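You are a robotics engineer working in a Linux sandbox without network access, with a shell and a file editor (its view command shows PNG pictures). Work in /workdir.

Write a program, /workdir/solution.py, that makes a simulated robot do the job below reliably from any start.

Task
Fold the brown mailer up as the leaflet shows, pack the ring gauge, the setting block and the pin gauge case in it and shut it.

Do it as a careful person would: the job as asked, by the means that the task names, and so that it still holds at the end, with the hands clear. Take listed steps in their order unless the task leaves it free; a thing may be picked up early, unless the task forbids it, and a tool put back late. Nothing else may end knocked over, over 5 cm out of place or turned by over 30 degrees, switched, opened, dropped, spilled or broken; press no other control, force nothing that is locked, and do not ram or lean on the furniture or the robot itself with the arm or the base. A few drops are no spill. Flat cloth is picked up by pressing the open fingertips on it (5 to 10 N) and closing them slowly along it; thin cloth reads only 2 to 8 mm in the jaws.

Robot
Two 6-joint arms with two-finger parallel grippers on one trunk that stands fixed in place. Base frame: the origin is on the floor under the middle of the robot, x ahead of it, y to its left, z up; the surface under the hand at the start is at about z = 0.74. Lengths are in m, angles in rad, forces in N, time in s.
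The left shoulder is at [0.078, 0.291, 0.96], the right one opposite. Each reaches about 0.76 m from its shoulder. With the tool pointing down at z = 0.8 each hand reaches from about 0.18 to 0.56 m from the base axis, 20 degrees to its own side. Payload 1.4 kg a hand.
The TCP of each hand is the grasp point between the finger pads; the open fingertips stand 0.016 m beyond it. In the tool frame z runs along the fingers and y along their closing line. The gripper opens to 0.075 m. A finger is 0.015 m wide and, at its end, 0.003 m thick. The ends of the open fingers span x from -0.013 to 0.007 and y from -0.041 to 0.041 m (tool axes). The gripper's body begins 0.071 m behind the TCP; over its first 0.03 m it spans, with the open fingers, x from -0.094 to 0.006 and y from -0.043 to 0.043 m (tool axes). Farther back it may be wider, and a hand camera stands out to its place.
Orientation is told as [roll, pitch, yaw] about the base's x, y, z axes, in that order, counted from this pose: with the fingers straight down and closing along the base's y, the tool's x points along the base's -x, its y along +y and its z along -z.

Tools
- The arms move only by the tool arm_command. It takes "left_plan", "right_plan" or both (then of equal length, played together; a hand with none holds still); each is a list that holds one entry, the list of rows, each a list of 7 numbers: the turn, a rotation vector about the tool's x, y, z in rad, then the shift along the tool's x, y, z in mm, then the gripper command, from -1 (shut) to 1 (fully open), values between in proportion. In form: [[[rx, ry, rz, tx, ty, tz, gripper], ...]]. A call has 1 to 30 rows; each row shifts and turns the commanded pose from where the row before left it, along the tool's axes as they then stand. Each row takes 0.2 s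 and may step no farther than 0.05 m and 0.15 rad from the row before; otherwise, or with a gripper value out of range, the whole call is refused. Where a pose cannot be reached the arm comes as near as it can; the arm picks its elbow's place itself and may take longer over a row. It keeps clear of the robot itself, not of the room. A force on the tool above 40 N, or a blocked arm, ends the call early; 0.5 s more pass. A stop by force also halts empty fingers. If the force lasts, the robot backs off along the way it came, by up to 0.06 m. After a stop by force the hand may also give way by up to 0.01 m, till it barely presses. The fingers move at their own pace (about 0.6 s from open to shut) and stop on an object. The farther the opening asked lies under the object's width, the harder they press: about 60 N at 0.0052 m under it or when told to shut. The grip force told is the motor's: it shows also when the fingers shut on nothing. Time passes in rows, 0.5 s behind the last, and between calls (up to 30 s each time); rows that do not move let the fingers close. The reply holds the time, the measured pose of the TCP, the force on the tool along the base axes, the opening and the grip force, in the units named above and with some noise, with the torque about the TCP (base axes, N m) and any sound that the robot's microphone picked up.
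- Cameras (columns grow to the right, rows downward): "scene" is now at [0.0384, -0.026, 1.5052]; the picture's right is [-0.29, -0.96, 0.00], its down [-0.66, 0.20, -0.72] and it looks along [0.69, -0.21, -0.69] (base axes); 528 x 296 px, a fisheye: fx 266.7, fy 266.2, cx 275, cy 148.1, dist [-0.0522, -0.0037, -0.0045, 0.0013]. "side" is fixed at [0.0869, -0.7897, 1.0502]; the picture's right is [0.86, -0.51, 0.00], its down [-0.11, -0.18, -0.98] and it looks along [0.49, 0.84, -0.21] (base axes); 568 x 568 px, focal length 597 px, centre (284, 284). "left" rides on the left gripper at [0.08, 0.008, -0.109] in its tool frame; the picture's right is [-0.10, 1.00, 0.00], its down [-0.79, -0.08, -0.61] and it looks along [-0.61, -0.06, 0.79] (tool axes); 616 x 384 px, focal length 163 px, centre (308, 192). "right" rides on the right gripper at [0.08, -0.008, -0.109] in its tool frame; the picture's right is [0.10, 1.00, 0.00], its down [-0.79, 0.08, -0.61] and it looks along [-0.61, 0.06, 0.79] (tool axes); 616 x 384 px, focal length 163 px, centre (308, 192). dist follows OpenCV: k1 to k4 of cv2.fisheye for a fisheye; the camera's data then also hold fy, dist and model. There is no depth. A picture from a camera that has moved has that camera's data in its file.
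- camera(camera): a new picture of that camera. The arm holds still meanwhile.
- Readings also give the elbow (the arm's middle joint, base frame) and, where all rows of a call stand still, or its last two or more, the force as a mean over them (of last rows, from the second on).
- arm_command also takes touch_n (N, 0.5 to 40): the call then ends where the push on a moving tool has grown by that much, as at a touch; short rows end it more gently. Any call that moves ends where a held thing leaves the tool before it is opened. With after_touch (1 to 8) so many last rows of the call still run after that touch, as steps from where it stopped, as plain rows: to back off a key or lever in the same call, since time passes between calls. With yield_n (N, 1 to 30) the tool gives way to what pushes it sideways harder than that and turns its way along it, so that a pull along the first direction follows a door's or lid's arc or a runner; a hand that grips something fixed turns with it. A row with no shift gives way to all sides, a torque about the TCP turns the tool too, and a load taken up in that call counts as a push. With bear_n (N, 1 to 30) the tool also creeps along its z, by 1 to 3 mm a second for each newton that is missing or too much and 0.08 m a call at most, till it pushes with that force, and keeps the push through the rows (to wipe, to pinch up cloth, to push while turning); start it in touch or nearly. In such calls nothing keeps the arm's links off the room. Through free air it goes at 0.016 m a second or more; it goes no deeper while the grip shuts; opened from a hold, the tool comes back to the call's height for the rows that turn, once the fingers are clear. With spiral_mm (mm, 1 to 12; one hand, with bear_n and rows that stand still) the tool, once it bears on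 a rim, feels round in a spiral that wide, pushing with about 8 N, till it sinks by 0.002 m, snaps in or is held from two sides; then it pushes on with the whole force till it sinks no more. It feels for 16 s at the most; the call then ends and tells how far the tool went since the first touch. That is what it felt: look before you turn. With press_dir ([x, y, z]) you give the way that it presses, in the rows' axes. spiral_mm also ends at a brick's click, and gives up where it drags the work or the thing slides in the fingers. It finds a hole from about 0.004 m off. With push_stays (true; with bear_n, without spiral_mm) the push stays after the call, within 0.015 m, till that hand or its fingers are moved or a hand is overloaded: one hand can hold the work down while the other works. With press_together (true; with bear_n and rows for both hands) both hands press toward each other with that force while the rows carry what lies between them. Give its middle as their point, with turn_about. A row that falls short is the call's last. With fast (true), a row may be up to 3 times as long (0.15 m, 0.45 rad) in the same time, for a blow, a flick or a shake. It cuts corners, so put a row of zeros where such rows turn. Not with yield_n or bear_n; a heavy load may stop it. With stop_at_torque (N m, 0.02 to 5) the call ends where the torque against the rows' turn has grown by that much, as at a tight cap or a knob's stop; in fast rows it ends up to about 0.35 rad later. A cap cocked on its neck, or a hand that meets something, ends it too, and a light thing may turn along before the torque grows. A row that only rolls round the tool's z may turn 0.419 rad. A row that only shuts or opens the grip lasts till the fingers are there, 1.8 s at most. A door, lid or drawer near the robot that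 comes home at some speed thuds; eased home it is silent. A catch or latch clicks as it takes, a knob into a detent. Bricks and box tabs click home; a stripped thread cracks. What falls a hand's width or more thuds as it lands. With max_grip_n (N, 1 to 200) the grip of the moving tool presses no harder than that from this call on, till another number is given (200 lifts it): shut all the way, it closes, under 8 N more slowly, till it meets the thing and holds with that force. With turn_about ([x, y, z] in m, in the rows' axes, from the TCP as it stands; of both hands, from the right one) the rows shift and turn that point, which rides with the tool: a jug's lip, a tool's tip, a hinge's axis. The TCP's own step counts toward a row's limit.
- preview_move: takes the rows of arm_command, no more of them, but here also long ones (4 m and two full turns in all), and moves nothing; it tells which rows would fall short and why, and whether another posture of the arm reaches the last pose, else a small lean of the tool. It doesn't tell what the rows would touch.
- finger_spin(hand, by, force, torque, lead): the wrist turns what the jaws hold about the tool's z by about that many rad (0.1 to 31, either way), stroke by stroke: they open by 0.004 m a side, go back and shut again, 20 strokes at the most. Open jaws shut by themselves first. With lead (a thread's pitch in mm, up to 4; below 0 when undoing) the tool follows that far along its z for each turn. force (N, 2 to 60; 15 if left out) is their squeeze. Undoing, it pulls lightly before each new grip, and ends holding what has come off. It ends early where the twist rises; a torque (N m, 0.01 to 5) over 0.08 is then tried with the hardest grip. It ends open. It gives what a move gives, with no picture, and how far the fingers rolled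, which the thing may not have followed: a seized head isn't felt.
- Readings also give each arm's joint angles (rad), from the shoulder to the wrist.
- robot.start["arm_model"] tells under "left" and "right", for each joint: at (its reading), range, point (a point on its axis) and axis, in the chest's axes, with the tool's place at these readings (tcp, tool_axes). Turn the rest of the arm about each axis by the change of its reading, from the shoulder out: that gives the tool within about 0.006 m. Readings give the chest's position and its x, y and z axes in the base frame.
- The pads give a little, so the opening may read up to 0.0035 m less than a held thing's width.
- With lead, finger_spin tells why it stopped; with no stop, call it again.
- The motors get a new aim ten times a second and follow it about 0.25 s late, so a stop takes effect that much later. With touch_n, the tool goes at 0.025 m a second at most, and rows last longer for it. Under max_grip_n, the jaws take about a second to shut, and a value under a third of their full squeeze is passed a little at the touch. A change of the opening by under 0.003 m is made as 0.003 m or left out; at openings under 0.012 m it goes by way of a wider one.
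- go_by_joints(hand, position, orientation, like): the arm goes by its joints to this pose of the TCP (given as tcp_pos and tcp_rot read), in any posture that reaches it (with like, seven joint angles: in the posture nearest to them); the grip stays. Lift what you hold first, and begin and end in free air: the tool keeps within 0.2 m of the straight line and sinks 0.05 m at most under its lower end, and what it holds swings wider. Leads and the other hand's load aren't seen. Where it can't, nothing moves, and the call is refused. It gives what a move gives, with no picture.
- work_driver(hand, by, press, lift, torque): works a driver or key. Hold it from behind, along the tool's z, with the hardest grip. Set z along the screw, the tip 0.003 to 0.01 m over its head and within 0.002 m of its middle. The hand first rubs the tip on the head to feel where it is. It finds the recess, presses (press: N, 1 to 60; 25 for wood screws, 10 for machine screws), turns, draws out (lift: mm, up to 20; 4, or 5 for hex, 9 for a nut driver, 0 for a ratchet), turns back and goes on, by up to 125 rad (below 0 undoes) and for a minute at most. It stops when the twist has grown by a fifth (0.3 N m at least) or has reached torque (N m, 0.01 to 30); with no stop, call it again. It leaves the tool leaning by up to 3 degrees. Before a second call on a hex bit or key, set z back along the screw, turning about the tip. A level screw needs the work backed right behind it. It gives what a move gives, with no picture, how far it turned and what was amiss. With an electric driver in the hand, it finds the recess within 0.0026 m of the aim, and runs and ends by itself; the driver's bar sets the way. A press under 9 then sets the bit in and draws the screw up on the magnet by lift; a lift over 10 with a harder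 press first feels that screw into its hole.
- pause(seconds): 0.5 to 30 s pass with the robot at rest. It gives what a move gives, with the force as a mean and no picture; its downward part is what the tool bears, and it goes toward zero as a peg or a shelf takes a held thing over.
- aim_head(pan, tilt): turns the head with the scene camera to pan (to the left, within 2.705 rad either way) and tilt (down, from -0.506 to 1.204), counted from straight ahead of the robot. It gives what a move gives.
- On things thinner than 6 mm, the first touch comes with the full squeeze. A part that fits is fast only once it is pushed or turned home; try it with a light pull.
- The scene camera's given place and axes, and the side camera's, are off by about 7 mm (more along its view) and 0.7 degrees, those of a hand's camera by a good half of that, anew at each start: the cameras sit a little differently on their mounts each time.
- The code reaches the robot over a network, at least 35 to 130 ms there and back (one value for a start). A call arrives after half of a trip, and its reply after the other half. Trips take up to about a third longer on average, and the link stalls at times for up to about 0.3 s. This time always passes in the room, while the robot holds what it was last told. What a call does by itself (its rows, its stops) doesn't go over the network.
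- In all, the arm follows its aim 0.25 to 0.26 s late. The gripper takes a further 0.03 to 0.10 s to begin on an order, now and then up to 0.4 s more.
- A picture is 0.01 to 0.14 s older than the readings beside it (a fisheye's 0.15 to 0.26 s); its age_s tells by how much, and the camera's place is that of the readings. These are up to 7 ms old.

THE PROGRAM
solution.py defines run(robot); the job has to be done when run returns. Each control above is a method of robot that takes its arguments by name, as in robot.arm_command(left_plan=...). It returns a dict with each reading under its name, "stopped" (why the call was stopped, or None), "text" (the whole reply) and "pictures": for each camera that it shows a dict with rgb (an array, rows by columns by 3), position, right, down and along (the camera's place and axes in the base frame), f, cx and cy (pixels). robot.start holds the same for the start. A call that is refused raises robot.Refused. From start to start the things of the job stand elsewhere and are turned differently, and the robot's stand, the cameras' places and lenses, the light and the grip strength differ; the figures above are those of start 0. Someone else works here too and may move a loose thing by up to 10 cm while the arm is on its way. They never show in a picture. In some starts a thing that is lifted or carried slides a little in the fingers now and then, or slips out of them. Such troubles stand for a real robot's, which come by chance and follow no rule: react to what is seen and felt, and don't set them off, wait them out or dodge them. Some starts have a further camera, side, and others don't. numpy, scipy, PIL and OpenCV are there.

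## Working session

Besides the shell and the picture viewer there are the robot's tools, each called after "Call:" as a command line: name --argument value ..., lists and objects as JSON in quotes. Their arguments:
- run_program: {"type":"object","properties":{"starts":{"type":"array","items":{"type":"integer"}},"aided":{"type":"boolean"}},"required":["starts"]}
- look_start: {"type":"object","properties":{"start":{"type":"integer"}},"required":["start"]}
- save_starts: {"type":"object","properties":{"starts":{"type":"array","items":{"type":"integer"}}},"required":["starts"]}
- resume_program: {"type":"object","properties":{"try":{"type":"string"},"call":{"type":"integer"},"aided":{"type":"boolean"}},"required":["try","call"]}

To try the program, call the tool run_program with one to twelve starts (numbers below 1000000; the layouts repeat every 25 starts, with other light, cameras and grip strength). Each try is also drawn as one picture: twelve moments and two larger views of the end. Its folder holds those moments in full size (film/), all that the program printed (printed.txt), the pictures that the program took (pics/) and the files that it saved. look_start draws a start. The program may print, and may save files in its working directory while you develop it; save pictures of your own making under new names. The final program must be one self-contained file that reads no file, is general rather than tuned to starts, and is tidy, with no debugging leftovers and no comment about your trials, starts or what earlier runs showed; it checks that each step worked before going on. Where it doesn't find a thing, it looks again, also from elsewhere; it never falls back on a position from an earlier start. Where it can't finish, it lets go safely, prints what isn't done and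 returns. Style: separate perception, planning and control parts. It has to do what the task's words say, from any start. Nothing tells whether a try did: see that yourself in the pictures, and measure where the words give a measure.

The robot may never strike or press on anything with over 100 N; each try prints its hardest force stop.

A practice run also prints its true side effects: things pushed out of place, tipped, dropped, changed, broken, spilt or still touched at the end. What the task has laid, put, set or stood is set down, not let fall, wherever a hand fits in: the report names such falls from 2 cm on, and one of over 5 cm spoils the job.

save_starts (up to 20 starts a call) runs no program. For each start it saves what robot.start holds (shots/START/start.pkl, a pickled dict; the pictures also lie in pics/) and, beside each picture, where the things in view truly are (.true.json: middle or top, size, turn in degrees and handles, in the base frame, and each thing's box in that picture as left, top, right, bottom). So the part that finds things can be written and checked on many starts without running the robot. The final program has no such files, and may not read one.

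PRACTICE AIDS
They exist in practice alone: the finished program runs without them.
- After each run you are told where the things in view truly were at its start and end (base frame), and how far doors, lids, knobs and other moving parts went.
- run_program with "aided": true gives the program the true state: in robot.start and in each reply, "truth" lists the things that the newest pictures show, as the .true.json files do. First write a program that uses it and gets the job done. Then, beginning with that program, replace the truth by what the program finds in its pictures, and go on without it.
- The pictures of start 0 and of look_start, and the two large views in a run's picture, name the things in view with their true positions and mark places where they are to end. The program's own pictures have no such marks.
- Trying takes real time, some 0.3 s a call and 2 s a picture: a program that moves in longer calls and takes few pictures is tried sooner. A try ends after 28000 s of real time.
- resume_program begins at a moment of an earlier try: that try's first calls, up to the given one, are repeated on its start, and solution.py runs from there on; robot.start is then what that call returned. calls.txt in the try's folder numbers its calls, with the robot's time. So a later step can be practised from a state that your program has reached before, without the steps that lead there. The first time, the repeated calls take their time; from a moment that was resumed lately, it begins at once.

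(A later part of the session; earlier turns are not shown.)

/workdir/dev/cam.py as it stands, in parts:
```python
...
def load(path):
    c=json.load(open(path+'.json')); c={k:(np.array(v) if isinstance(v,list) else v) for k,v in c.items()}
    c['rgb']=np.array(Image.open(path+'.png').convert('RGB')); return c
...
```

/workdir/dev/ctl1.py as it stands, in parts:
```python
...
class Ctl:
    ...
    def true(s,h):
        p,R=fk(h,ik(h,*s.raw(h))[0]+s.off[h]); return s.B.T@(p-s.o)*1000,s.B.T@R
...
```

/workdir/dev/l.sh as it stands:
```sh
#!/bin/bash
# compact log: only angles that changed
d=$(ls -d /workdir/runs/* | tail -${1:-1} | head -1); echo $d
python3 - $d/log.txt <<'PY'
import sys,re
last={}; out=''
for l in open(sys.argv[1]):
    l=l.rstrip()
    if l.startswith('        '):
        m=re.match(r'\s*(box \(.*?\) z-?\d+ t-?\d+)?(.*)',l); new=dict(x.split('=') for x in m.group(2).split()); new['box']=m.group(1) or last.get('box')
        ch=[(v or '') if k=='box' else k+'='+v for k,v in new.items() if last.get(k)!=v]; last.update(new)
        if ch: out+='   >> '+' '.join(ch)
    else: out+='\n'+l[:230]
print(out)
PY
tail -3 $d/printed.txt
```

```bash
cd /workdir/dev; for f in exp_walls.py exp5.py exp12.py exp14.py exp13.py exp15.py exp16.py; do echo "#### $f"; cat $f; done
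```

```text
#### exp_walls.py
def wing(c):
    c.tag='wing'; H,K='right','left'
    c.move(left=[W(K,150,170,90,180,0,20)]); hold(c,H,190,5,160,35,30,Fc=(0,-3))
    for k in range(3):
        if lift_edge(c,K,203,92,65.5,20,'Lw'): break
    unhold(c,H); c.reframe()
def back(c):
    c.tag='back'; H,K='right','left'
    c.move(left=[W(K,190,190,80,180,40,15),W(K,200,185,30,180,54,10)])
    hold(c,H,-2,-10,90,30,8,N=16,via=[W(H,10,60,110,90,30,8)])
    def A(t,Ft=1):
        return arcx(K,61.5,1,70,t,I(t,0,140,90,135),180,I(t,10,58,25,66,100,60),I(t,0,10,60,5,90,0),Ft)
    def B(t,Ft=1,Fr=0):
        return arcx(K,61.5,1,I(t,55,70,95,30),t,I(t,55,137,95,165,130,165,180,100),180,I(t,55,63,120,58,150,45,175,30),I(t,0,10,60,5,90,0),Ft,Fr)
    c.move(10,left=[W(K,200,175,7,180,54,10),W(K,200,122,7,180,54,10)]); c.move(7,left=[W(K,200,102,13,180,56,10,F=(0,-1,1)),W(K,199,82,22,180,58,10,F=(0,-1,1)),A(15,2)]); c.draw()
    for t0,t1 in [(15,50),(50,95)]:
        c.expect(B=t1); c.move(10,left=[A(t,2) for t in np.arange(t0+5,t1+1,5)])
    c.draw()
    c.expect(B=50); c.move(15,left=[A(t,0) for t in np.arange(85,34,-10)]); c.draw()
    unhold(c,H); c.reframe(); hold(c,H,0,188,90,40,0,N=16,w=70,via=[W(H,0,190,70,90,40,0,70)])
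    c.expect(B=138); c.move(12,left=[B(t,I(t,50,0,100,1.5)) for t in np.arange(50,142,7)]); c.draw()
    c.expect(B=78); c.move(18,left=[B(t,0) for t in np.arange(135,64,-10)]+[W(K,125,200,150,180,55,12),W(K,110,260,150,180,45,12)]); unhold(c,H,(-30,0,40)); c.snap('side'); c.reframe()
def front(c):
    c.tag='front'; H,K='right','left'; L=73; y=35; out=5
    def P(th,r=L,Fz=0,Fr=0,Ft=0,dz=0,w=40,y=y,deep=0):
        ln=I(th,0,14,45,24,90,15,136,10); e=vec(-cos(th),0,sin(th)); n=vec(sin(th),0,cos(th)); R=attitude(K,90,out,ln)
        a=R[:,1]*np.sign(R[0,1]); p=vec(-61.5,y,dz+7*sin(out))+r*e+a*w/2+R[:,2]*deep
        return W(K,*p,90,out,ln,w,n*Ft-e*Fr-vec(0,0,Fz))
    if c.n<8: c.move(left=[W(K,-100,150,100,90,15,7,30)]); hold(c,H,5,0,125,40,-10,N=16,Fc=(-3,0))
    gap,Fz,Fr,Ft=8,6,9,3.5
    for k in range(3):
        c.move(left=[P(0,L+gap,dz=60),P(0,L+gap,dz=8)])
        c.move(5,left=[P(0,L+gap),P(0,L+gap,Fz*0.7)]+[P(0,L+gap*(1-k),Fz*(0.7+0.3*k),Fr*k) for k in np.linspace(0,1,9)[1:]]+[P(0,L,Fz,Fr)]*2); c.draw()
        c.expect(F=30); c.move(8,left=[P(0,L,Fz/2,Fr),P(0,L,0,Fr)]+[P(t,L,0,Fr,I(t,0,0,14,Ft)) for t in np.arange(5,31,5)]); c.draw()
        if (c.tip(K)-c.aim(K).tip)[0]<22: break
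        say('   SLIP'); a=c.aim(K); c.move(left=[a._replace(tip=a.tip+[0,0,30],force=vec(0,0,0))])
    else: raise Trouble('slips')
    c.expect(F=85); c.move(6,left=[P(t,L,0,I(t,30,Fr,55,5,80,0),I(t,30,3.5,70,4.5),deep=I(t,35,0,70,12),y=I(t,60,35,80,45)) for t in np.arange(35,86,5)]); c.draw()
    c.expect(F=40); c.move(10,left=[P(t,y=45,deep=12) for t in (70,60,50,40)]+[P(38,80,y=45,deep=12)])
    unhold(c,H,(0,0,20)); c.reframe(); hold(c,H,0,188,90,40,0,N=16,w=70,via=[W(H,0,190,30,90,40,0,0),W(H,0,190,30,90,40,0,70)],z=25)
    def S(t,Ft=0): return P(t,I(t,75,73,105,60),0,0,Ft,w=I(t,80,40,130,50),y=I(t,40,45,75,0),deep=I(t,75,13,105,0))
    for dwell,n in ((0,1),(20,1),(0,2)):
        for i in range(n):
            c.quiet=dwell or i; c.expect(F=75); c.move(8,left=[S(t,I(t,35,0,80,4)) for t in np.arange(40,76,7)]); c.expect(F=137); follow(c,K,[S(t,4.2) for t in (90,105,118,128,136,136)]); c.draw(); c.quiet=False; c.see(c.reply)
            if dwell: c.wait(dwell)
            c.expect(F=70); c.move(15,left=[S(t,I(t,70,0,136,4)) for t in np.arange(130,39,-10)])
    c.move(left=[P(45,110,w=55),W(K,-100,150,130,90,15,7,70)]); unhold(c,H,(0,0,60)); c.reframe()
def experiment(c):
    c.reframe(); c.guard=25
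    front(c); c.quiet=True; wing(c); c.quiet=False; back(c)
#### exp5.py
def wing(c):
    c.tag='wing'; H,K='right','left'
    c.move(left=[W(K,150,170,90,180,0,20)]); hold(c,H,190,5,160,35,30,Fc=(0,-3),via=[W(H,120,150,120,140,35,20)])
    for k in range(3):
        if lift_edge(c,K,203,92,65.5,20,'Lw'): break
    unhold(c,H); c.reframe()
def back(c):
    c.tag='back'; H,K='right','left'
    c.move(left=[W(K,190,190,80,180,40,15),W(K,200,185,30,180,54,10)])
    hold(c,H,0,-10,90,30,4,N=16,via=[W(H,10,60,110,90,30,4)])
    def A(t,Ft=1):
        return arcx(K,61.5,1,70,t,I(t,0,140,90,135),180,I(t,10,58,25,66,100,60),I(t,0,10,60,5,90,0),Ft)
    def B(t,Ft=1,Fr=0):
        return arcx(K,61.5,1,I(t,55,70,95,30),t,I(t,55,137,95,165,130,165,180,100),180,I(t,55,63,120,58,150,45,175,30),I(t,0,10,60,5,90,0),Ft,Fr)
    c.move(10,left=[W(K,200,175,7,180,54,10),W(K,200,122,7,180,54,10)]); c.move(7,left=[W(K,200,102,13,180,56,10,F=(0,-1,1)),W(K,199,82,22,180,58,10,F=(0,-1,1)),A(15,2)]); c.draw()
    for t0,t1 in [(15,50),(50,95)]:
        c.expect(B=t1); c.move(10,left=[A(t,2) for t in np.arange(t0+5,t1+1,5)])
    c.draw()
    c.expect(B=50); c.move(15,left=[A(t,0) for t in np.arange(85,34,-10)]); c.draw()
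    unhold(c,H); c.reframe(); hold(c,H,-10,188,90,40,0,N=16,w=70,via=[W(H,0,190,70,90,40,0,70)])
    def C(t,r,cam,out,back,Ft): return arcx(K,61.5,1,20,t,r,cam,out,back,Ft)
    slide=[C(130,155,145,48,0,1.5),C(133,120,110,36,0,2),C(134,85,100,30,-3,3),C(134,57,95,28,-5,4)]
    c.expect(B=125); c.move(10,left=[B(t,I(t,50,0,100,1.5)) for t in np.arange(50,126,5)]); c.draw(); c.expect(B=134); c.move(10,left=slide); c.draw()
    c.expect(B=148); c.move(4,left=[C(148,57,95,28,-5,20)]*4); c.draw(); c.snap('side')
    c.expect(B=134); c.move(8,left=[C(138,57,95,28,-5,3)]); c.move(15,left=slide[::-1])
    c.expect(B=85); c.move(18,left=[B(t,0) for t in np.arange(125,64,-10)]+[W(K,125,200,150,180,55,12),W(K,110,260,150,180,45,12)]); unhold(c,H,(-30,0,40)); c.snap('side'); c.reframe()
def front(c):
    c.tag='front'; K='left'; H='right'; out=5; y=20
    def P(th,r=73,Ft=0,w=40,deep=0,Fr=0):
        ln=I(th,0,14,45,24,90,15,136,10,160,0); e=vec(-cos(th),0,sin(th)); n=vec(sin(th),0,cos(th)); R=attitude(K,90,out,ln)
        a=R[:,1]*np.sign(R[0,1]); p=vec(-61.5,y,7*sin(out))+r*e+a*w/2+R[:,2]*deep
        return W(K,*p,90,out,ln,w,n*Ft-e*Fr)
    def S(t,Ft=0): return P(t,I(t,75,73,105,58),Ft,w=I(t,80,40,130,50),deep=I(t,75,13,105,0))
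    c.move(8,left=[S(t,I(t,65,0,136,4)) for t in np.arange(55,136,8)])
    c.move(4,left=[S(150,19)]*4)
    c.move(10,left=[S(t,I(t,70,0,136,4)) for t in np.arange(134,59,-8)])
    c.move(left=[P(60,110,w=55),W(K,-100,150,130,90,15,7,70)]); unhold(c,H,(0,0,60)); c.reframe()
def experiment(c):
    c.reframe(); c.guard=25
    front(c); c.quiet=True; wing(c); c.quiet=False; back(c)
#### exp12.py
def ear(c,K,end,top=178,d=44,h=22):
    name=K[0].upper()+('fe' if end<0 else 'be'); c.tag='ear'
    def att(ph): return (I(ph,0,253,45,240,90,240,135,100,180,90),I(ph,0,36,60,42,135,45,180,32),I(ph,0,7,40,16,90,16,112,24,135,0,180,-18)) if end<0 else (I(ph,90,195,135,62),I(ph,40,58,60,54,150,50),I(ph,0,30,30,34,90,34,110,38,135,24,150,22,180,28))
    def P(ph,Ft=0,d=d,off=0,att0=None,h=h):
        th=I(ph,60,80,150,72)
        e=vec(end*cos(th),0,sin(th)); n=vec(-end*sin(th),0,cos(th)); u=vec(0,1,0); t=-sin(ph)*u+cos(ph)*n
        p=vec(end*61.5,100,1.4)+h*e+d*(cos(ph)*u+sin(ph)*n)-(6+off)*t
        return W(K,*p,*att(att0 or ph),0,t*Ft)
    a=P(0,off=26,d=95); c.move(**{K:[a._replace(tip=a.tip+[0,SIDE[K]*15,25]),a]}); c.move(15,**{K:[P(0,off=26)]}); c.draw()
    for t0,t1 in [(0,90),(90,top)]:
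        c.expect(**{name:min(t1,172),'FB'[end>0]:I(t1,60,82,150,74)}); c.move(7,**{K:[P(t,2) for t in np.linspace(t0,t1,13)[t0>0:]]}); c.draw()
    c.expect(**{name:92}); c.move(6,**{K:[P(t,I(t,100,0,top,1),att0=max(t,140)) for t in np.arange(170,74,-7.5)]+[P(60,att0=140)]})
    c.move(20,**{K:[P(50,d=90,h=30,att0=140)]})
def up_back(c,K):
    c.tag='upback'
    def B(t,y=132,Ft=0): return arcx(K,61.5,1,y,t,140,180,50,0,Ft)
    c.move(**{K:[W(K,70,240,70,185,50,15),B(45,210),B(45)]}); c.expect(B=92); c.move(8,**{K:[B(60),B(75),B(95,Ft=1)]}); c.expect(B=85); c.move(5,**{K:[B(72)]}); c.move(**{K:[B(70,210)]})
def up_front(c,K):
    c.tag='upfront'
    def F(x,z,Ft=0,back=8): return W(K,x,60,z,95,22,back,0,(Ft,0,0))
    c.move(**{K:[W(K,20,230,110,140,40,10),W(K,-80,170,120,95,25,8),F(-112,95),F(-112,52)]}); c.expect(F=92); c.move(6,**{K:[F(-85,54,0.5),F(-62,56,1.5)]}); c.expect(F=80); c.move(4,**{K:[F(-86,56)]}); c.move(**{K:[F(-92,110)]})
def G(H,z,w,Fz=0,x=3): return W(H,x,98,z,180,0,28,w,(0,0,-Fz))
def lock(c,H):
    c.tag='lock'; c.move(**{H:[G(H,110,40,x=-30),G(H,80,40,x=-5)]}); c.move(12,**{H:[G(H,24,40)]}); c.move(4,**{H:[G(H,24,12)]}); c.move(3,dict(max_grip_n=6),**{H:[G(H,24,0)]*6}); c.snap(H)
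    c.expect(F=90,B=90); c.move(3,**{H:[G(H,14,0,3),G(H,10,0,8),G(H,10,0,12)]}); c.move(3,dict(max_grip_n=200),**{H:[G(H,10,0,12)]*4}); c.snap('side')
def experiment(c):
    c.reframe(); c.guard=25
    K,H='right','left'
    if os.environ.get('DRY'): c.ang.update(F=65,B=62,Lw=22,Rbe=-8,Lbe=94,Lfe=97); c.move(left=[W(H,0,162,40,100,45,0)],right=[W(K,0,165,7,90,40,0,70)]); say('---')
    unhold(c,K); c.reframe(); c.move(left=[W(H,-15,185,45,90,42,0,60)],right=[W(K,40,250,80,150,45,10),W(K,100,270,100,195,50,25)]); hold(c,H,-15,185,90,42,0,N=16,w=60)
    ear(c,K,1); c.move(right=[W(K,20,230,70,90,50,10),W(K,-20,240,90,200,40,15)]); ear(c,K,-1); c.move(right=[W(K,0,230,70,120,50,5)])
    up_back(c,K); up_front(c,K); lock(c,K)
#### exp14.py
def experiment(c):
    c.reframe(); c.guard=25; K,H='left','right'
    if os.environ.get('DRY'): c.ang.update(F=90,B=88,Lw=22,Rbe=90,Rfe=90,Lbe=94,Lfe=97); c.move(left=[W(K,-15,185,8,90,42,0,60)],right=[W(H,3,98,10,180,0,28)]); say('----')
    unhold(c,K); c.reframe(); c.tag='wing'
    def P(x,y=142,z=125,F=0): return W(K,x,y,z,180,10,58,0,(F,0,0))
    c.move(left=[P(0,170),P(20)])
    for x in (70,90,110):
        c.move(8,left=[P(x,F=3)]); c.snap(K); c.move(10,left=[P(30)]); c.snap(K)
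    c.tag='lid'
    for x in (90,110,130):
        c.move(left=[P(20,60,140)]); c.move(8,left=[P(x,60,140,F=3)]); c.snap(K); c.move(10,left=[P(30,60,140)]); c.snap(K)
    c.snap('side')
#### exp13.py
def curl(c,K,top=84):
    c.tag='curl'; k=K[0].upper(); L=75; w=45; gap,Fz,Fr,Ft=7,2.5,7,2.2
    def P(th,r=L,Fz=0,Fr=0,Ft=0,dz=0):
        ln=I(th,0,8,50,23,84,20); e=vec(0,cos(th),sin(th)); n=vec(0,-sin(th),cos(th))
        p=vec(-12,179,dz+7*sin(22))+r*e+vec(0,-cos(ln),sin(ln))*w/2
        return W(K,*p,180,ln,22,w,n*Ft-e*Fr-vec(0,0,Fz))
    c.move(**{K:[P(0,L+gap,dz=50),P(0,L+gap,dz=8)]})
    c.move(5,**{K:[P(0,L+gap),P(0,L+gap,Fz)]+[P(0,L+gap*(1-k),Fz,9*k) for k in np.linspace(0,1,6)[1:]]+[P(0,L,Fz,9)]*2+[P(0,L,1,Fr)]*2})
    c.expect(**{k+'t':top/2,k+'i':top/2}); c.move(8,**{K:[P(0,L,0,Fr)]+[P(t,L,0,I(t,25,Fr,50,5,84,3),I(t,0,0,20,Ft)) for t in np.arange(4,top+1,4)]}); c.draw()
    c.expect(**{k+'t':22,k+'i':14}); c.move(8,**{K:[P(top*0.8,L,0,2,1),P(top*0.6,L,0,1,0),P(top*0.4,L,0,0,0),P(top*0.4,L+20)]})
def roll(c,K):
    c.tag='roll'; k=K[0].upper()
    def T(y,z,out,Fy=0,Fz=0,back=18,w=72,x=-2):
        return W(K,x,y+cos(out)*w/2,z-sin(out)*w/2,180,out,back,w,(0,Fy,Fz))
    def A(t):
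        c_=I(t,0,36,20,45); r=I(t,70,30,90,42); a=t+c_
        p=vec(103.3+78*cos(t)+r*cos(a)+4*sin(a),1.4+78*sin(t)+r*sin(a)-4*cos(a))
        return T(*p,I(t,15,48,70,15),-1.2*sin(a),1.2*cos(a),back=I(t,0,10,50,22),w=I(t,35,0,75,72))
    def B(p,r=52): return T(100-r*sin(p)+4*cos(p),76+r*cos(p)+2*sin(p),I(p,30,15,90,3),-3*cos(p),-3*sin(p),22)
    c.move(**{K:[T(280,45,30,back=0,w=0),T(268,18,48,back=0,w=0)]}); c.move(15,**{K:[T(230,16,48,back=0,w=0)]}); c.draw()
    for t0,t1 in [(0,30),(30,60),(60,90)]:
        c.expect(**{k+'o':t1}); c.move(10,**{K:[A(t) for t in np.arange(t0+5,t1+1,5)]}); c.draw()
    for p0,p1 in [(50,90),(90,130)]:
        c.expect(**{k+'t':p1/2,k+'i':p1/2}); c.move(8,**{K:[B(p) for p in np.arange(p0+10,p1+1,10)]}); c.draw()
    def Q(w,z,y=100,Fz=0): return W(K,2,y,z,180,0,22,w,(0,0,Fz))
    c.expect(**{k+'t':75,k+'i':75}); c.move(5,**{K:[Q(64,30,94)]})
    for w in (40,24,14,10,0):
        c.move(3,**{K:[Q(w,22)]*2})
    c.snap('side',K); c.move(5,**{K:[Q(20,22)]}); c.move(5,**{K:[Q(40,22)]}); c.snap('side',K)
def experiment(c):
    c.reframe(); c.guard=25; K,H='left','right'
    if os.environ.get('DRY'): c.ang.update(F=90,B=86,Lw=2,Lid=-18,Rbe=90,Rfe=90,Lbe=94,Lfe=97); c.move(left=[W(K,-15,185,8,90,42,0,60)],right=[W(H,3,98,10,180,0,28)]); say('----')
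    c.move(left=[W(K,0,160,140,180,10,40)]); curl(c,K); roll(c,K)
#### exp15.py
def experiment(c):
    c.reframe(); c.guard=25; K,H='left','right'; c.tag='press'
    def Q(w,z,x=20,y=100,Fz=0,b=33): return W(K,x,y,z,180,0,b,w,(0,0,-Fz))
    if os.environ.get('DRY'): c.ang.update(F=90,B=88,Lw=2,Lid=-18,Rbe=90,Rfe=90,Lbe=90,Lfe=90,Lo=90,Lt=55,Li=123); c.move(left=[Q(10,22,2,b=22)],right=[W(H,3,98,10,180,0,28)]); say('----')
    c.move(4,left=[Q(14,26)]); c.arms[K].contact=vec(6,0,-62)
    for z,F in ((17,0),(16,10),(15,18),(15,23),(14,27),(14,30)):
        c.move(3,left=[Q(14,z,Fz=F)]*2)
    c.snap('side',K); c.move(3,dict(max_grip_n=20),left=[Q(0,14,Fz=28)]*7); c.snap(K); c.move(3,dict(max_grip_n=200),left=[Q(0,14,Fz=28)]*4); c.snap(K)
    c.move(5,left=[Q(22,14,Fz=20)]); c.move(4,left=[Q(22,24)]); c.move(5,left=[Q(40,24)]); c.snap('side',K)
#### exp16.py
def experiment(c):
    c.reframe(); c.guard=25; K,H='left','right'; c.tag='top'
    def T(y,z,out,w,Fy=0,Fz=0,back=20,x=0):
        return W(K,x,y+cos(out)*w/2,z-sin(out)*w/2,180,out,back,w,(0,-Fy,-Fz))
    if os.environ.get('DRY'): c.ang.update(F=90,B=88,Lw=2,Lid=-18,Rbe=90,Rfe=90,Lbe=90,Lfe=90,Lo=90,Lt=11,Li=52); c.move(left=[T(76,112,15,72)],right=[W(H,3,98,10,180,0,28)]); say('----')
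    c.move(5,left=[T(84,102,15,50,1.5,1),T(91,92,12,30,3,2)])
    for y,z,Fy,Fz in ((90,88,5,4),(89,84,6,7),(88,80,6,10),(88,75,5,12),(88,70,3,14),(89,65,1,14),(90,58,0,12)):
        c.move(3,left=[T(y,z,I(z,60,0,90,10),I(z,60,17,75,22,90,30),Fy,Fz)]*2)
    c.snap(K,'side')
    def Q(w,z,y=100,Fz=0): return W(K,0,y,z,180,0,20,w,(0,0,-Fz))
    c.move(4,left=[Q(16,40,98,4)]); c.move(4,left=[Q(14,22,99,2)]); c.move(4,left=[Q(9.6,22)]*4); c.snap(K); c.move(5,left=[Q(40,22)]); c.snap('side',K)
```

```bash
cd /workdir/dev; cat exp17.py; cat dry.py; cat geo.py; cat side.py; ./l.sh; ls /workdir/runs | tail -5; ls /workdir/start0 /workdir/start0/pics
```

```text
def experiment(c):
    c.reframe(); c.guard=25; K,H='left','right'; c.tag='again'
    def T(y,z,out,Fy=0,Fz=0,back=22,w=72,x=-2):
        return W(K,x,y+cos(out)*w/2,z-sin(out)*w/2,180,out,back,w,(0,Fy,Fz))
    def B(p,r=52): return T(98-r*sin(p)+4*cos(p),74+r*cos(p)+2*sin(p),I(p,30,15,90,3),-2*cos(p),-2*sin(p),22)
    def Q(w,z,y=100,Fz=0): return W(K,2,y,z,180,0,22,w,(0,0,Fz))
    c.move(6,left=[Q(14,45,75),Q(14,80,65),Q(14,110,70)]); c.move(left=[T(75,115,5)]); c.snap('side')
    c.move(8,left=[T(65,90,3)]+[B(p) for p in (90,110,130)]); c.move(5,**{K:[Q(64,30,94)]})
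    for w in (40,24,14,10,0):
        c.move(3,**{K:[Q(w,22)]*2})
    c.snap('side',K); c.move(5,**{K:[Q(20,22)]}); c.move(5,**{K:[Q(40,22)]}); c.snap('side',K)
import os,sys,pickle; os.environ['DRY']='1'
import geo; from scipy.spatial import cKDTree; from PIL import Image
exec(open('/workdir/solution.py').read())
IMS=[]
class Dry(Dev):
    def __init__(s,robot): super().__init__(robot); s.to={}; s.box=None; s.pts={}
    def tip(s,h): return s.aim(h).tip
    def force(s,h): return -s.aim(h).force
    def width(s,h): return s.aim(h).width
    def expect(s,**k): s.to=k
    def snap(s,*c): pass
    def wait(s,t): pass
    def head(s,*a): pass
    def save(s): pass
    def reframe(s): s.frame=flat_frame(*[float(v) for v in os.environ.get('BOX','360 0 0').split()])
    def move(s,step=30,options=None,**ways):
        s.play(s.sample([{h:way_in(s.frame,w[min(k,len(w)-1)]) for h,w in ways.items()} for k in range(max(map(len,ways.values())))],step),options)
    def play(s,path,options):
        worst={}; a0=dict(s.ang)
        def note(k,v,i,info=''):
            if k not in worst or v<worst[k][0]: worst[k]=(v,i,info)
        for i,pt in enumerate(path):
            for k,v in s.to.items(): s.ang[k]=a0.get(k,0)+(v-a0.get(k,0))*(i+1)/len(path)
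            for h,w in pt.items():
                row=s.arms[h].row(w); q,m=s.arms[h].joints(w); note('ik '+h[0],m,i,ints(q))
                if np.linalg.norm(row[:3])>0.149 or np.linalg.norm(row[3:6])>49: note('ROW',-1,i,str(np.round(row,2)))
            for h,A in s.arms.items():
                if h in pt or h not in s.pts: s.pts[h]=geo.hand(h,np.radians(A.joints(A.aim)[0]),A.aim.width)
            P={h:np.vstack(v[1:]) for h,v in s.pts.items()}; name=lambda h,j:ints(s.pts[h][0][j]) if j<len(s.pts[h][0]) else 'arm'
            d,k=cKDTree(P['left']).query(P['right'],distance_upper_bound=40); j=d.argmin()
            if np.isfinite(d[j]): note('hands',d[j],i,name('left',k[j])+name('right',j))
            if any(A.aim.force.any() for A in s.arms.values()) and i%2==len(path)%2^1:
                C={h:np.vstack(geo.hand(h,np.radians(inverse(h,A.command)[0]+A.offsets),A.aim.width)[1:]) for h,A in s.arms.items()}
                d,k=cKDTree(C['left']).query(C['right'],distance_upper_bound=40); j=d.argmin()
                if np.isfinite(d[j]): note('hands-cmd',d[j],i,name('left',k[j])+name('right',j))
                for h in pt:
                    note('ik-cmd '+h[0],inverse(h,s.arms[h].command)[1],i); Q=C[h]; d=np.hypot(np.maximum(Q[:,0]-160,0),np.maximum(np.abs(Q[:,2]-130)-25,0))+1e3*(Q[:,2]>200); note('beam-cmd '+h[0],d.min(),i,name(h,d.argmin()))
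            for h in (s.arms if s.to else pt):
                t=s.pts[h][0]; far=np.r_[t[:,2]<-12,np.ones(len(s.pts[h][2]),bool)]; idx=np.where(far)[0]; Q=P[h][far]
                note('table '+h[0],Q[:,2].min()+4,i,name(h,idx[Q[:,2].argmin()]))
                d=np.hypot(np.maximum(Q[:,0]-160,0),np.maximum(np.abs(Q[:,2]-130)-25,0))+1e3*(Q[:,2]>200); note('beam '+h[0],d.min(),i,name(h,idx[d.argmin()]))
                for n,(d,j) in geo.panel_dist(Q,s.ang,s.frame.p,s.frame.R).items(): note(n+' '+h[0],d+6,i,name(h,idx[j]))
        s.to={}; s.n+=1
        bad=['%s %.0f@%d%s'%(k,v-(0 if k[:2] in('ik','ha','be','RO') else 4 if k[:2]=='ta' else 6),i,info) for k,(v,i,info) in worst.items() if v<(5 if k[:2]=='ik' else 28 if k[:2]=='be' else 13)]
        if bad: say('%d %s [%d]:'%(s.n,s.tag,len(path)),'; '.join(bad))
        return len(path)
    def draw(s):
        Hs=geo.scene({h:np.radians(A.joints(A.aim)[0]) for h,A in s.arms.items()},{h:A.aim.width for h,A in s.arms.items()},s.ang,s.frame.p,s.frame.R)
        az,el=[float(v) for v in os.environ.get('VIEW','150 25').split()]
        if os.environ.get('DRAW'): im=geo.draw(Hs,az,el,s.frame.point([0,0,100]),0.75,(440,360)); cv2.putText(im,'%d %s'%(s.n,s.tag),(4,14),0,0.45,(0,0,0)); IMS.append(im)
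class Fake: start=pickle.load(open('/workdir/shots/2/start.pkl','rb'))
Fake.start.pop('truth',None)
run(Fake)
if IMS:
    while len(IMS)%4: IMS.append(IMS[0]*0)
    Image.fromarray(np.vstack([np.hstack(IMS[i:i+4]) for i in range(0,len(IMS),4)])).save('/tmp/a.png')
"""Development-only geometry: clearances and drawings (mm, base frame, z=0 table)."""
import numpy as np, cv2
from scipy.spatial import cKDTree, ConvexHull
from kin import *
def hullpts(V,ds=6):
    V=np.array(V,float); H=ConvexHull(V); out=[V]
    for t in H.simplices:
        a,b,c=V[t]; n=int(max(np.linalg.norm(b-a),np.linalg.norm(c-a),np.linalg.norm(c-b))/ds)+1
        u,v=np.meshgrid(np.arange(n+1),np.arange(n+1)); m=u+v<=n
        out.append(a+np.outer(u[m]/n,b-a)+np.outer(v[m]/n,c-a))
    P=np.vstack(out); _,i=np.unique((P/(ds*0.7)).round(),axis=0,return_index=True)
    return np.vstack([V,P[i]])
def boxv(x,y,z): return [(a,b,c) for a in x for b in y for c in z]
def cyl(cx,r,z): return [(cx+r*np.cos(a),r*np.sin(a),c) for a in np.arange(10)*0.628 for c in z]
FING=[[(7,0,16),(7,3,16),(-7,0,16),(-7,3,16),(7,0,-18),(7,9,-18),(-35,0,-18),(-35,7,-18)],
      [(7,0,-18),(7,9,-18),(-35,0,-18),(-35,7,-18),(7,0,-55),(7,23,-55),(-45,0,-29),(-45,8,-29),(-60,0,-55),(-60,23,-55)],
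      [(-45,0,-29),(-45,8,-29),(-70,0,-46),(-70,18,-46),(-92,0,-55),(-92,23,-55),(-92,0,-64),(-92,23,-64),(7,0,-64),(7,23,-64),(7,23,-55),(7,0,-55)]]
BODY=[boxv((6,-94),(-43,43),(-71,-88)),cyl(-44,29,(-88,-190)),boxv((-72,-94),(-15,15),(-88,-110)),boxv((-15,80),(-5,5),(-116,-126))]
CAM=[(80+a,b,-118+c) for a,c in [(17,3),(-3,17),(-17,-3),(3,-17)] for b in (-20,20)]
FP=np.vstack([hullpts(f,4) for f in FING]); BP=np.vstack([hullpts(b) for b in BODY+[CAM]])
SPH=np.array([(np.cos(a)*np.sin(b),np.sin(a)*np.sin(b),np.cos(b)) for b in np.linspace(0.2,2.94,7) for a in np.arange(10)*0.628])
def arm_hulls(h,q):
    s=SIDE[h]; Z=Rz(-s*q[0]); o=np.array([60,300*s,220.]); P=lambda r,z:o+Z@[r*1000,0,z*1000]
    r,z=L0+L1*np.sin(q[1]),L1*np.cos(q[1]); E=P(r,z); r+=L2*np.sin(q[1]+q[2]-A2); z+=L2*np.cos(q[1]+q[2]-A2); J4=P(r,z)
    th=q[1]+q[2]+q[3]; W=P(r+L3*np.sin(th),z+L3*np.cos(th)); ax=Z@[np.cos(th),0,-np.sin(th)]
    return [np.vstack([a+ra*SPH,b+rb*SPH]) for a,b,ra,rb in [(o,E,40,40),(E+[0,0,40],J4,35,36),(J4,W-ax*45,36,32),(W,W-ax*45,30,32)]]
def hand(h,q,w,dense=True):
    p,R=fk(h,q); p=(p-[0,0,0.74])*1000
    if dense:
        tool=np.vstack([FP+[0,w/2,0],(FP+[0,w/2,0])*[1,-1,1],BP]); A=arm_hulls(h,q)
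        arm=np.vstack([a[:70]*(1-u)+a[70:]*u for a in A[1:] for u in np.linspace(0,1,9 if a is A[1] else 4)])
        return tool,p+tool@R.T,arm
    Hs=[(np.array(f,float)+[0,w/2,0])*[1,s,1] for f in FING for s in (1,-1)]+[np.array(b,float) for b in BODY+[CAM]]
    return [p+v@R.T for v in Hs]+arm_hulls(h,q)[1:]
# panels: name: parent, hinge point, hinge axis, outline (flat)
def panels():
    T={'base':(None,None,None,[(-61.5,-103.3),(61.5,-103.3),(61.5,103.3),(-61.5,103.3)]),
       'F':('base',(-61.5,0),(0,1),[(-61.5,-100),(-61.5,100),(-134.5,100),(-134.5,-100)]),
       'B':('base',(61.5,0),(0,-1),[(61.5,-100),(134.6,-100),(134.6,100),(61.5,100)]),
       'Lid':('B',(134.6,0),(0,-1),[(134.6,-92),(253.5,-92),(253.5,92),(134.6,92)]),
       'T':('Lid',(253.5,0),(0,-1),[(253.5,-88),(303,-88),(316,-83),(321,-70),(321,70),(316,83),(303,88),(253.5,88)])}
    for k,s in (('L',1),('R',-1)):
        m=lambda P,sx=1:[(x*sx,y*s) for x,y in P]; ear=[(63.5,100),(132,100),(131.5,136),(117,159.5),(67,159.5),(63.5,156)]
        T[k+'fe']=('F',(0,100*s),(s,0),m(ear,-1)); T[k+'be']=('B',(0,100*s),(s,0),m(ear))
        T[k+'o']=('base',(0,103.3*s),(s,0),m([(-63,103.3),(63,103.3),(63,176.3),(-63,176.3)]))
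        T[k+'t']=(k+'o',(0,176.3*s),(s,0),m([(-60,176.3),(60,176.3),(60,183.1),(-60,183.1)]))
        T[k+'i']=(k+'t',(0,183.1*s),(s,0),m([(-59.5,183.1),(59.5,183.1),(55.5,254),(-55.5,254)]))
        T[k+'w']=('Lid',(0,92*s),(s,0),m([(136.5,92),(246,92),(223,157.5),(189,157.5),(165,142),(148,124),(140,111),(136.5,100)]))
    return T
PAN=panels()
def frames(ang):
    Fr={'base':(np.eye(3),np.zeros(3))}
    for n,(par,pt,ax,_) in PAN.items():
        if par is None: continue
        R0,t0=Fr[par]; R=Rot.from_rotvec(np.radians(ang.get(n,0))*np.array([*ax,0.])).as_matrix(); c=np.array([*pt,1.4])
        Fr[n]=(R0@R,t0+R0@(c-R@c))
    return Fr
def panel_dist(P,ang,o,B):
    P=(P-o)@B; out={}
    for n,(R,t) in frames(ang).items():
        Q=(P-t)@R; poly=np.array(PAN[n][3],float); a=poly; e=np.roll(poly,-1,0)-a
        near=np.where((np.abs(Q[:,2])<45)&(Q[:,:2]>poly.min(0)-45).all(1)&(Q[:,:2]<poly.max(0)+45).all(1))[0]
        if not len(near): continue
        Q=Q[near]; d=Q[:,None,:2]-a; u=np.clip((d*e).sum(2)/(e*e).sum(1),0,1); D=np.linalg.norm(d-u[...,None]*e,axis=2).min(1)
        cr=e[:,0]*d[...,1]-e[:,1]*d[...,0]; D[(cr>0).all(1)|(cr<0).all(1)]=0
        D=np.hypot(D,Q[:,2]-1.4)-1.4; k=D.argmin(); out[n]=(D[k],near[k])
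    return out
def beam_dist(P):
    return np.hypot(np.maximum(P[:,0]-130,0),np.maximum(np.abs(P[:,2]-130)-25,0)).min()
def draw(hulls,az,el,ctr,scale=0.9,size=(520,440)):
    a,e=np.radians([az,el]); v=np.array([np.cos(a)*np.cos(e),np.sin(a)*np.cos(e),np.sin(e)]); r=np.cross([0,0,1],v); r/=np.linalg.norm(r); u=np.cross(v,r)
    im=np.full((size[1],size[0],3),235,np.uint8); zb=np.full(size[::-1],-1e9); Y,X=np.mgrid[:size[1],:size[0]]
    for V,col in hulls:
        V=np.array(V,float)-ctr; S=np.c_[size[0]/2+scale*V@r,size[1]/2-scale*V@u,V@v]; H=ConvexHull(V)
        for t,eq in zip(H.simplices,H.equations):
            n=eq[:3]
            if n@v<1e-3: continue
            m=np.zeros(size[::-1],np.uint8); cv2.fillConvexPoly(m,(S[t,:2]*16).astype(np.int32),1,shift=4); m=m>0
            z=(-eq[3]-(X[m]-size[0]/2)/scale*(n@r)+(Y[m]-size[1]/2)/scale*(n@u))/(n@v); z=np.clip(z,S[t,2].min(),S[t,2].max()); k=z>zb[m]
            zb[Y[m][k],X[m][k]]=z[k]; im[Y[m][k],X[m][k]]=np.array(col)*(0.6+0.4*(n@(v*0.5+u*0.7+r*0.5)))
    return im
def scene(qs,ws,ang,o,B):
    Hs=[(boxv((60,130),(-380,380),(105,155)),(90,90,90))]
    for h,col in (('left',(110,140,230)),('right',(110,210,130))): Hs+=[(v,col) for v in hand(h,qs[h],ws[h],False)]
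    for n,(R,t) in frames(ang).items():
        V=np.array([(*p,z) for p in PAN[n][3] for z in (0,2.8)]); Hs.append(((V@R.T+t)@B.T+o,(230,180,110) if len(n)!=2 and n[-1]!='e' else (215,150,90)))
    return Hs
import glob,sys; from PIL import Image, ImageDraw
d=sorted(glob.glob('/workdir/runs/*'))[-1]; fs=[f for f in sorted(glob.glob(d+'/pics/*side.png')) if '/000' not in f]
fs=eval('fs[%s]'%(sys.argv[1] if len(sys.argv)>1 else ':')); n=min(3,len(fs)); w,h=560,560
W=Image.new('RGB',(w*n,h*((len(fs)+n-1)//n)))
for k,f in enumerate(fs):
    im=Image.open(f).convert('RGB').crop((160,220,460,520)).resize((w,h),Image.LANCZOS); ImageDraw.Draw(im).text((3,3),f[-12:-4],fill=(255,255,0)); W.paste(im,(w*(k%n),h*(k//n)))
W.save('/tmp/a.png')
/workdir/runs/060_start2
   >> F=91 B=87 Lfe=90 Lbe=90 Lo=90 Lt=46 Li=126 Rfe=92 Rbe=92 Rt=1 box (374 4 -3) z0 t0
restored /workdir/runs/055_start2/states.pkl 165
#166 397s press | l (12 96 26) err(0 0 0) F(-1 0 0) w14.6
   !! #166 ['stopped in row 4 (left hand): the held thing left the tool; the commanded pose is now the measured one']   >> Lt=50 Li=123 box (374 5 -3) z1 t0
#167 399s press | l (20 100 26) err(-5 -3 0) F(1 -2 1) w14.8   >> Lt=53 Li=122 Rbe=93 box (375 4 -4) z1 t0
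#168 401s press | l (20 100 17) err(1 -4 2) F(0 -1 2) w14.5   >> Lt=52 box (376 4 -4) z1 t0
#169 402s press | l (20 100 16) err(-1 -3 0) F(0 1 13) w14.5   >> Lt=55 Li=120 box (375 4 -4) z1 t0
#170 404s press | l (20 100 15) err(-2 -3 -2) F(-1 -1 20) w14.3   >> Lt=65 Li=111
#171 405s press | l (20 100 15) err(-5 -1 -4) F(-2 -2 25) w14.3   >> Lt=69 Li=107
#172 406s press | l (20 100 14) err(-7 0 -8) F(-1 -2 29) w14.3   >> Lt=70 Li=106
#173 407s press | l (20 100 14) err(-8 0 -8) F(0 -1 32) w14.3   >> Li=105
#174 pic side
#175 pic left
#176 410s press | l (20 100 14) err(-8 1 -8) F(-3 1 33) w12.8   >> Li=107
#177 pic left
#178 411s press | l (20 100 14) err(-8 2 -8) F(-2 0 30) w8.7   >> Li=110 box (375 3 -4) z0 t0
#179 pic left
#180 413s press | l (20 100 14) err(-3 -6 -2) F(-2 -1 25) w21.4   >> Li=109 box (375 3 -4) z1 t0
#181 415s press | l (20 100 24) err(-2 -3 -1) F(0 -1 -3) w21.8   >> Lt=60 Li=112 box (376 4 -4) z1 t0
#182 416s press | l (20 100 24) err(-2 -3 -1) F(0 -1 -2) w39.9   >> Lo=89 Lt=56 Li=108
#183 pic side
#184 pic left
056_start2
057_start2
058_start2
059_start2
060_start2
/workdir/start0:
pics

/workdir/start0/pics:
000_left.json
000_left.png
000_right.json
000_right.png
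000_scene.json
000_scene.png
000_side.json
000_side.png
```

View /workdir/start0/pics/000_scene.png

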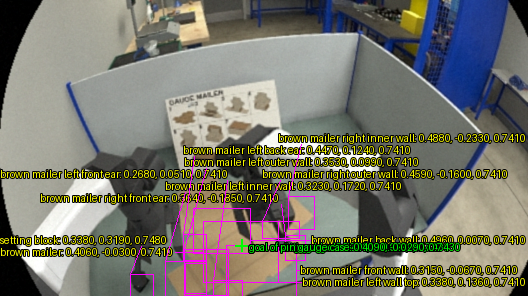

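```bash
cd /workdir; python3 - <<'E'
import json
t=json.load(open('shots/2/pics/000_scene.true.json'))
print(type(t)); 
th=t['things'] if isinstance(t,dict) else t
for x in th: print(json.dumps(x)[:420])
if isinstance(t,dict): print({k:v for k,v in t.items() if k!='things'})
E
ls runs/060_start2 runs/060_start2/pics | head -40; cd dev; python3 side.py
```

```text
<class 'dict'>
{"name": "brown mailer", "centre": [0.389, 0.031, 0.741], "size": [0.206, 0.123, 0.003], "yaw": -88.0, "tilt": 0, "foot_top_z": [0.74, 0.743], "box": [201, 122, 272, 170]}
{"name": "ring gauge", "centre": [0.727, 0.368, 0.748], "size": [0.052, 0.052, 0.016], "yaw": -105.0, "tilt": 0, "foot_top_z": [0.74, 0.756], "box": [136, 78, 149, 92]}
{"name": "brown mailer inside", "top": [0.393, 0.031, 0.743], "size": [0.162, 0.096], "yaw": -88.0}
{"name": "setting block", "centre": [0.535, 0.274, 0.748], "size": [0.06, 0.028, 0.016], "yaw": 149.0, "tilt": 0, "foot_top_z": [0.74, 0.756], "box": [154, 112, 169, 130]}
{"name": "pin gauge case", "centre": [0.511, -0.377, 0.748], "size": [0.085, 0.04, 0.016], "yaw": -105.0, "tilt": 0, "foot_top_z": [0.74, 0.756], "box": [331, 86, 355, 98]}
{"name": "brown mailer right front ear", "centre": [0.297, -0.1, 0.741], "handles": [[0.302, -0.122, 0.741]], "moves": "turns", "axis": [-1.0, -0.03, 0.0], "pivot": [0.294, -0.073, 0.741], "now": -0.0, "shut_open": [90.0, 0.0], "box": [271, 152, 293, 176]}
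{"name": "brown mailer front wall", "centre": [0.292, 0.027, 0.741], "moves": "turns", "axis": [-0.03, 1.0, 0.0], "pivot": [0.328, 0.029, 0.741], "now": 0.0, "shut_open": [90.0, 0.0], "box": [207, 155, 276, 193]}
{"name": "brown mailer right outer wall", "centre": [0.394, -0.109, 0.741], "moves": "turns", "axis": [-1.0, -0.03, 0.0], "pivot": [0.393, -0.072, 0.741], "now": -0.0, "shut_open": [90.0, 0.0], "box": [263, 119, 292, 155]}
{"name": "brown mailer right wall top", "centre": [0.396, -0.149, 0.741], "moves": "turns", "axis": [-1.0, -0.03, 0.0], "pivot": [0.396, -0.145, 0.741], "now": 0.0, "shut_open": [90.0, 0.0]}
{"name": "brown mailer right inner wall", "centre": [0.397, -0.188, 0.741], "handles": [[0.398, -0.217, 0.741]], "moves": "turns", "axis": [-1.0, -0.03, 0.0], "pivot": [0.396, -0.152, 0.741], "now": 0.0, "shut_open": [90.0, 0.0], "box": [298, 121, 318, 145]}
{"name": "brown mailer right back ear", "centre": [0.491, -0.093, 0.741], "handles": [[0.487, -0.115, 0.741]], "moves": "turns", "axis": [-1.0, -0.03, 0.0], "pivot": [0.492, -0.066, 0.741], "now": 0.0, "shut_open": [90.0, 0.0]}
{"name": "brown mailer left front ear", "centre": [0.288, 0.155, 0.741], "handles": [[0.292, 0.177, 0.741]], "moves": "turns", "axis": [1.0, 0.03, 0.0], "pivot": [0.287, 0.127, 0.741], "now": -0.0, "shut_open": [90.0, 0.0], "box": [190, 169, 211, 192]}
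{"name": "brown mailer back wall", "centre": [0.488, 0.034, 0.741], "moves": "turns", "axis": [0.03, -1.0, 0.0], "pivot": [0.451, 0.033, 0.741], "now": -0.0, "shut_open": [90.0, 0.0], "box": [198, 104, 259, 135]}
{"name": "brown mailer left inner wall", "centre": [0.382, 0.25, 0.741], "handles": [[0.381, 0.278, 0.741]], "moves": "turns", "axis": [1.0, 0.03, 0.0], "pivot": [0.383, 0.214, 0.741], "now": 0.0, "shut_open": [90.0, 0.0], "box": [159, 142, 182, 178]}
{"name": "brown mailer left outer wall", "centre": [0.385, 0.171, 0.741], "moves": "turns", "axis": [1.0, 0.03, 0.0], "pivot": [0.386, 0.134, 0.741], "now": 0.0, "shut_open": [90.0, 0.0], "box": [180, 135, 206, 175]}
{"name": "brown mailer left wall top", "centre": [0.383, 0.211, 0.741], "moves": "turns", "axis": [1.0, 0.03, 0.0], "pivot": [0.383, 0.207, 0.741], "now": 0.0, "shut_open": [90.0, 0.0], "box": [179, 141, 184, 174]}
{'time_s': 0.0}
runs/060_start2:
calls.txt
film
film.png
log.pkl
log.txt
pics
printed.txt
solution.py
states.pkl

runs/060_start2/pics:
225_side.json
225_side.png
226_left.json
226_left.png
228_left.json
228_left.png
230_left.json
230_left.png
234_side.json
234_side.png
235_left.json
235_left.png
```

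View /tmp/a.png

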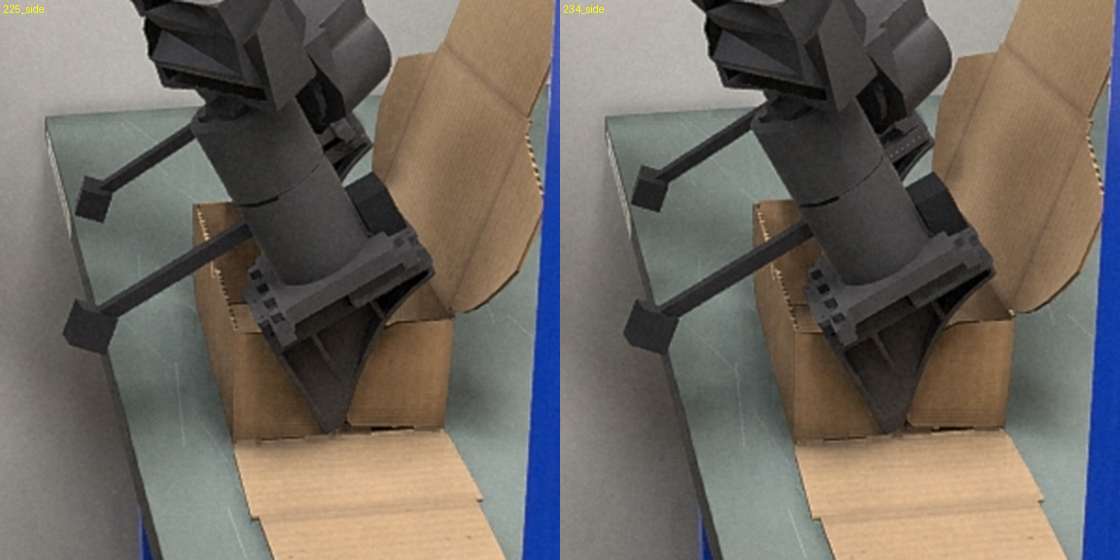

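```bash
cd /workdir/dev; ./l.sh 6 | cut -c1-200; ./l.sh 3 | cut -c1-200
```

```text
/workdir/runs/055_start2
   >> F=92 B=88 Lid=-18 Lfe=97 Lbe=94 Lw=2 Rfe=90 Rbe=91 Rt=1 box (375 5 -4) z0 t0
restored /workdir/runs/054_start2/states.pkl 149
#150 362s  | l (0 160 140) err(2 0 4) F(-1 -1 -3) w0.0   >> Rw=1
#151 364s curl | l (-12 239 14) err(-1 0 -1) F(1 0 2) w44.9   >> Lt=-1
#152 367s curl | l (-12 232 6) err(-2 2 0) F(-1 6 7) w45.4
#153 372s curl | l (-12 166 85) err(-3 -2 2) F(-2 2 1) w45.1   >> Lt=17 Li=72 box (374 5 -3) z0 t0
#154 375s curl | l (-12 237 62) err(2 0 3) F(1 -1 -3) w44.9   >> Lt=4 Li=30
#155 377s roll | l (-2 268 18) err(1 0 1) F(-4 -3 2) w0.0
#156 378s roll | l (-2 230 16) err(0 0 0) F(5 3 -2) w0.0   >> Lt=5 Li=31
#157 381s roll | l (-2 182 68) err(2 1 1) F(1 2 0) w0.0   >> Lo=26 Lt=10 Li=48 box (374 5 -3) z1 t0
#158 383s roll | l (-2 159 91) err(2 1 3) F(-2 3 -1) w45.1   >> Lo=54 Lt=11 Li=50 box (374 4 -3) z1 t0
#159 385s roll | l (-2 111 103) err(0 2 -1) F(-2 2 0) w72.1   >> Lo=83 Li=52 box (374 4 -3) z0 t0
#160 387s roll | l (-2 84 76) err(-1 7 1) F(-4 4 4) w71.7   >> Lo=90 Lt=18 Li=81
#161 389s roll | l (-2 94 42) err(1 4 0) F(-3 0 4) w72.1   >> F=91 Lfe=101 Lo=91 Lt=22 Li=114 Rfe=91 Rbe=92 Lbe=99
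#162 390s roll | l (2 94 30) err(4 -7 4) F(-2 0 2) w64.3   >> B=87 Lfe=99 Lo=90 Lt=19 Li=120 Lbe=96
#163 392s roll | l (2 100 22) err(5 -9 5) F(0 -1 3) w40.5   >> Lfe=94 Lt=21 Li=132 Lbe=92
#164 394s roll | l (2 100 22) err(5 -9 4) F(-1 -1 3) w25.0   >> Lfe=90 Lt=27 Li=134 Rfe=92 Lbe=90
#165 396s roll | l (2 100 22) err(5 -4 4) F(-1 1 3) w14.8   >> Lt=46 Li=126
#166 397s roll | l (2 100 22) err(5 -2 3) F(-1 0 2) w10.9   >> Lt=53 Li=124
#167 399s roll | l (2 100 22) err(5 -1 3) F(1 -2 0) w8.3   >> Lt=57 Li=123
#168 pic side   >> Li=122
#169 pic left
#170 400s roll | l (2 100 22) err(5 -1 3) F(0 -1 2) w20.4   >> Lt=53 Li=120
#171 401s roll | l (2 100 22) err(4 -2 1) F(1 -1 2) w39.6   >> Lt=47 Li=117
#172 pic side
#173 pic left
/workdir/runs/058_start2
   >> F=92 Lfe=97 Lbe=94 Lo=83 Lt=11 Li=52 Lw=2 Rfe=90 Rbe=91 Rt=1 box (374 4 -3) z0 t0
restored /workdir/runs/055_start2/states.pkl 159
#160 387s top | l (0 106 89) err(1 -12 3) F(-2 2 3) w29.9   >> Lo=78 Lt=15 Li=71
#161 388s top | l (0 104 86) err(0 -21 6) F(-2 2 4) w29.9   >> Lo=85 Li=67
#162 389s top | l (0 102 82) err(0 -26 8) F(-2 2 8) w26.9   >> Lo=90 Lt=16 Li=65
#163 390s top | l (0 100 79) err(-1 -24 7) F(-2 3 12) w23.6   >> Lt=25 Li=74
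#164 392s top | l (0 99 74) err(-1 -22 11) F(-3 2 16) w23.6   >> Li=73
#165 393s top | l (0 98 69) err(-1 -20 14) F(-4 2 20) w20.6   >> Lt=27 Li=71
#166 394s top | l (0 98 65) err(0 -17 17) F(-3 0 23) w17.2   >> Lt=37 Li=62
#167 395s top | l (0 98 58) err(0 -16 21) F(-5 0 24) w17.2   >> Lo=88 Lt=55 Li=43
#168 pic left
#169 pic side
#170 397s top | l (0 98 40) err(0 -15 36) F(-6 0 27) w17.3   >> Lt=63 Li=35 Rfe=91
#171 399s top | l (0 99 22) err(9 -27 14) F(-2 -5 9) w13.8   >> F=91 B=87 Lfe=90 Lo=89 Lt=86 Li=73 Rfe=92 Rbe=92 Lbe=89 box (374 5 -3) z0 t0
#172 400s top | l (0 100 22) err(9 -26 14) F(0 -6 7) w8.8
#173 pic left
#174 402s top | l (0 100 22) err(11 -39 17) F(-3 -8 7) w39.3   >> Li=70 box (375 8 -4) z0 t0
#175 pic side
#176 pic left
```

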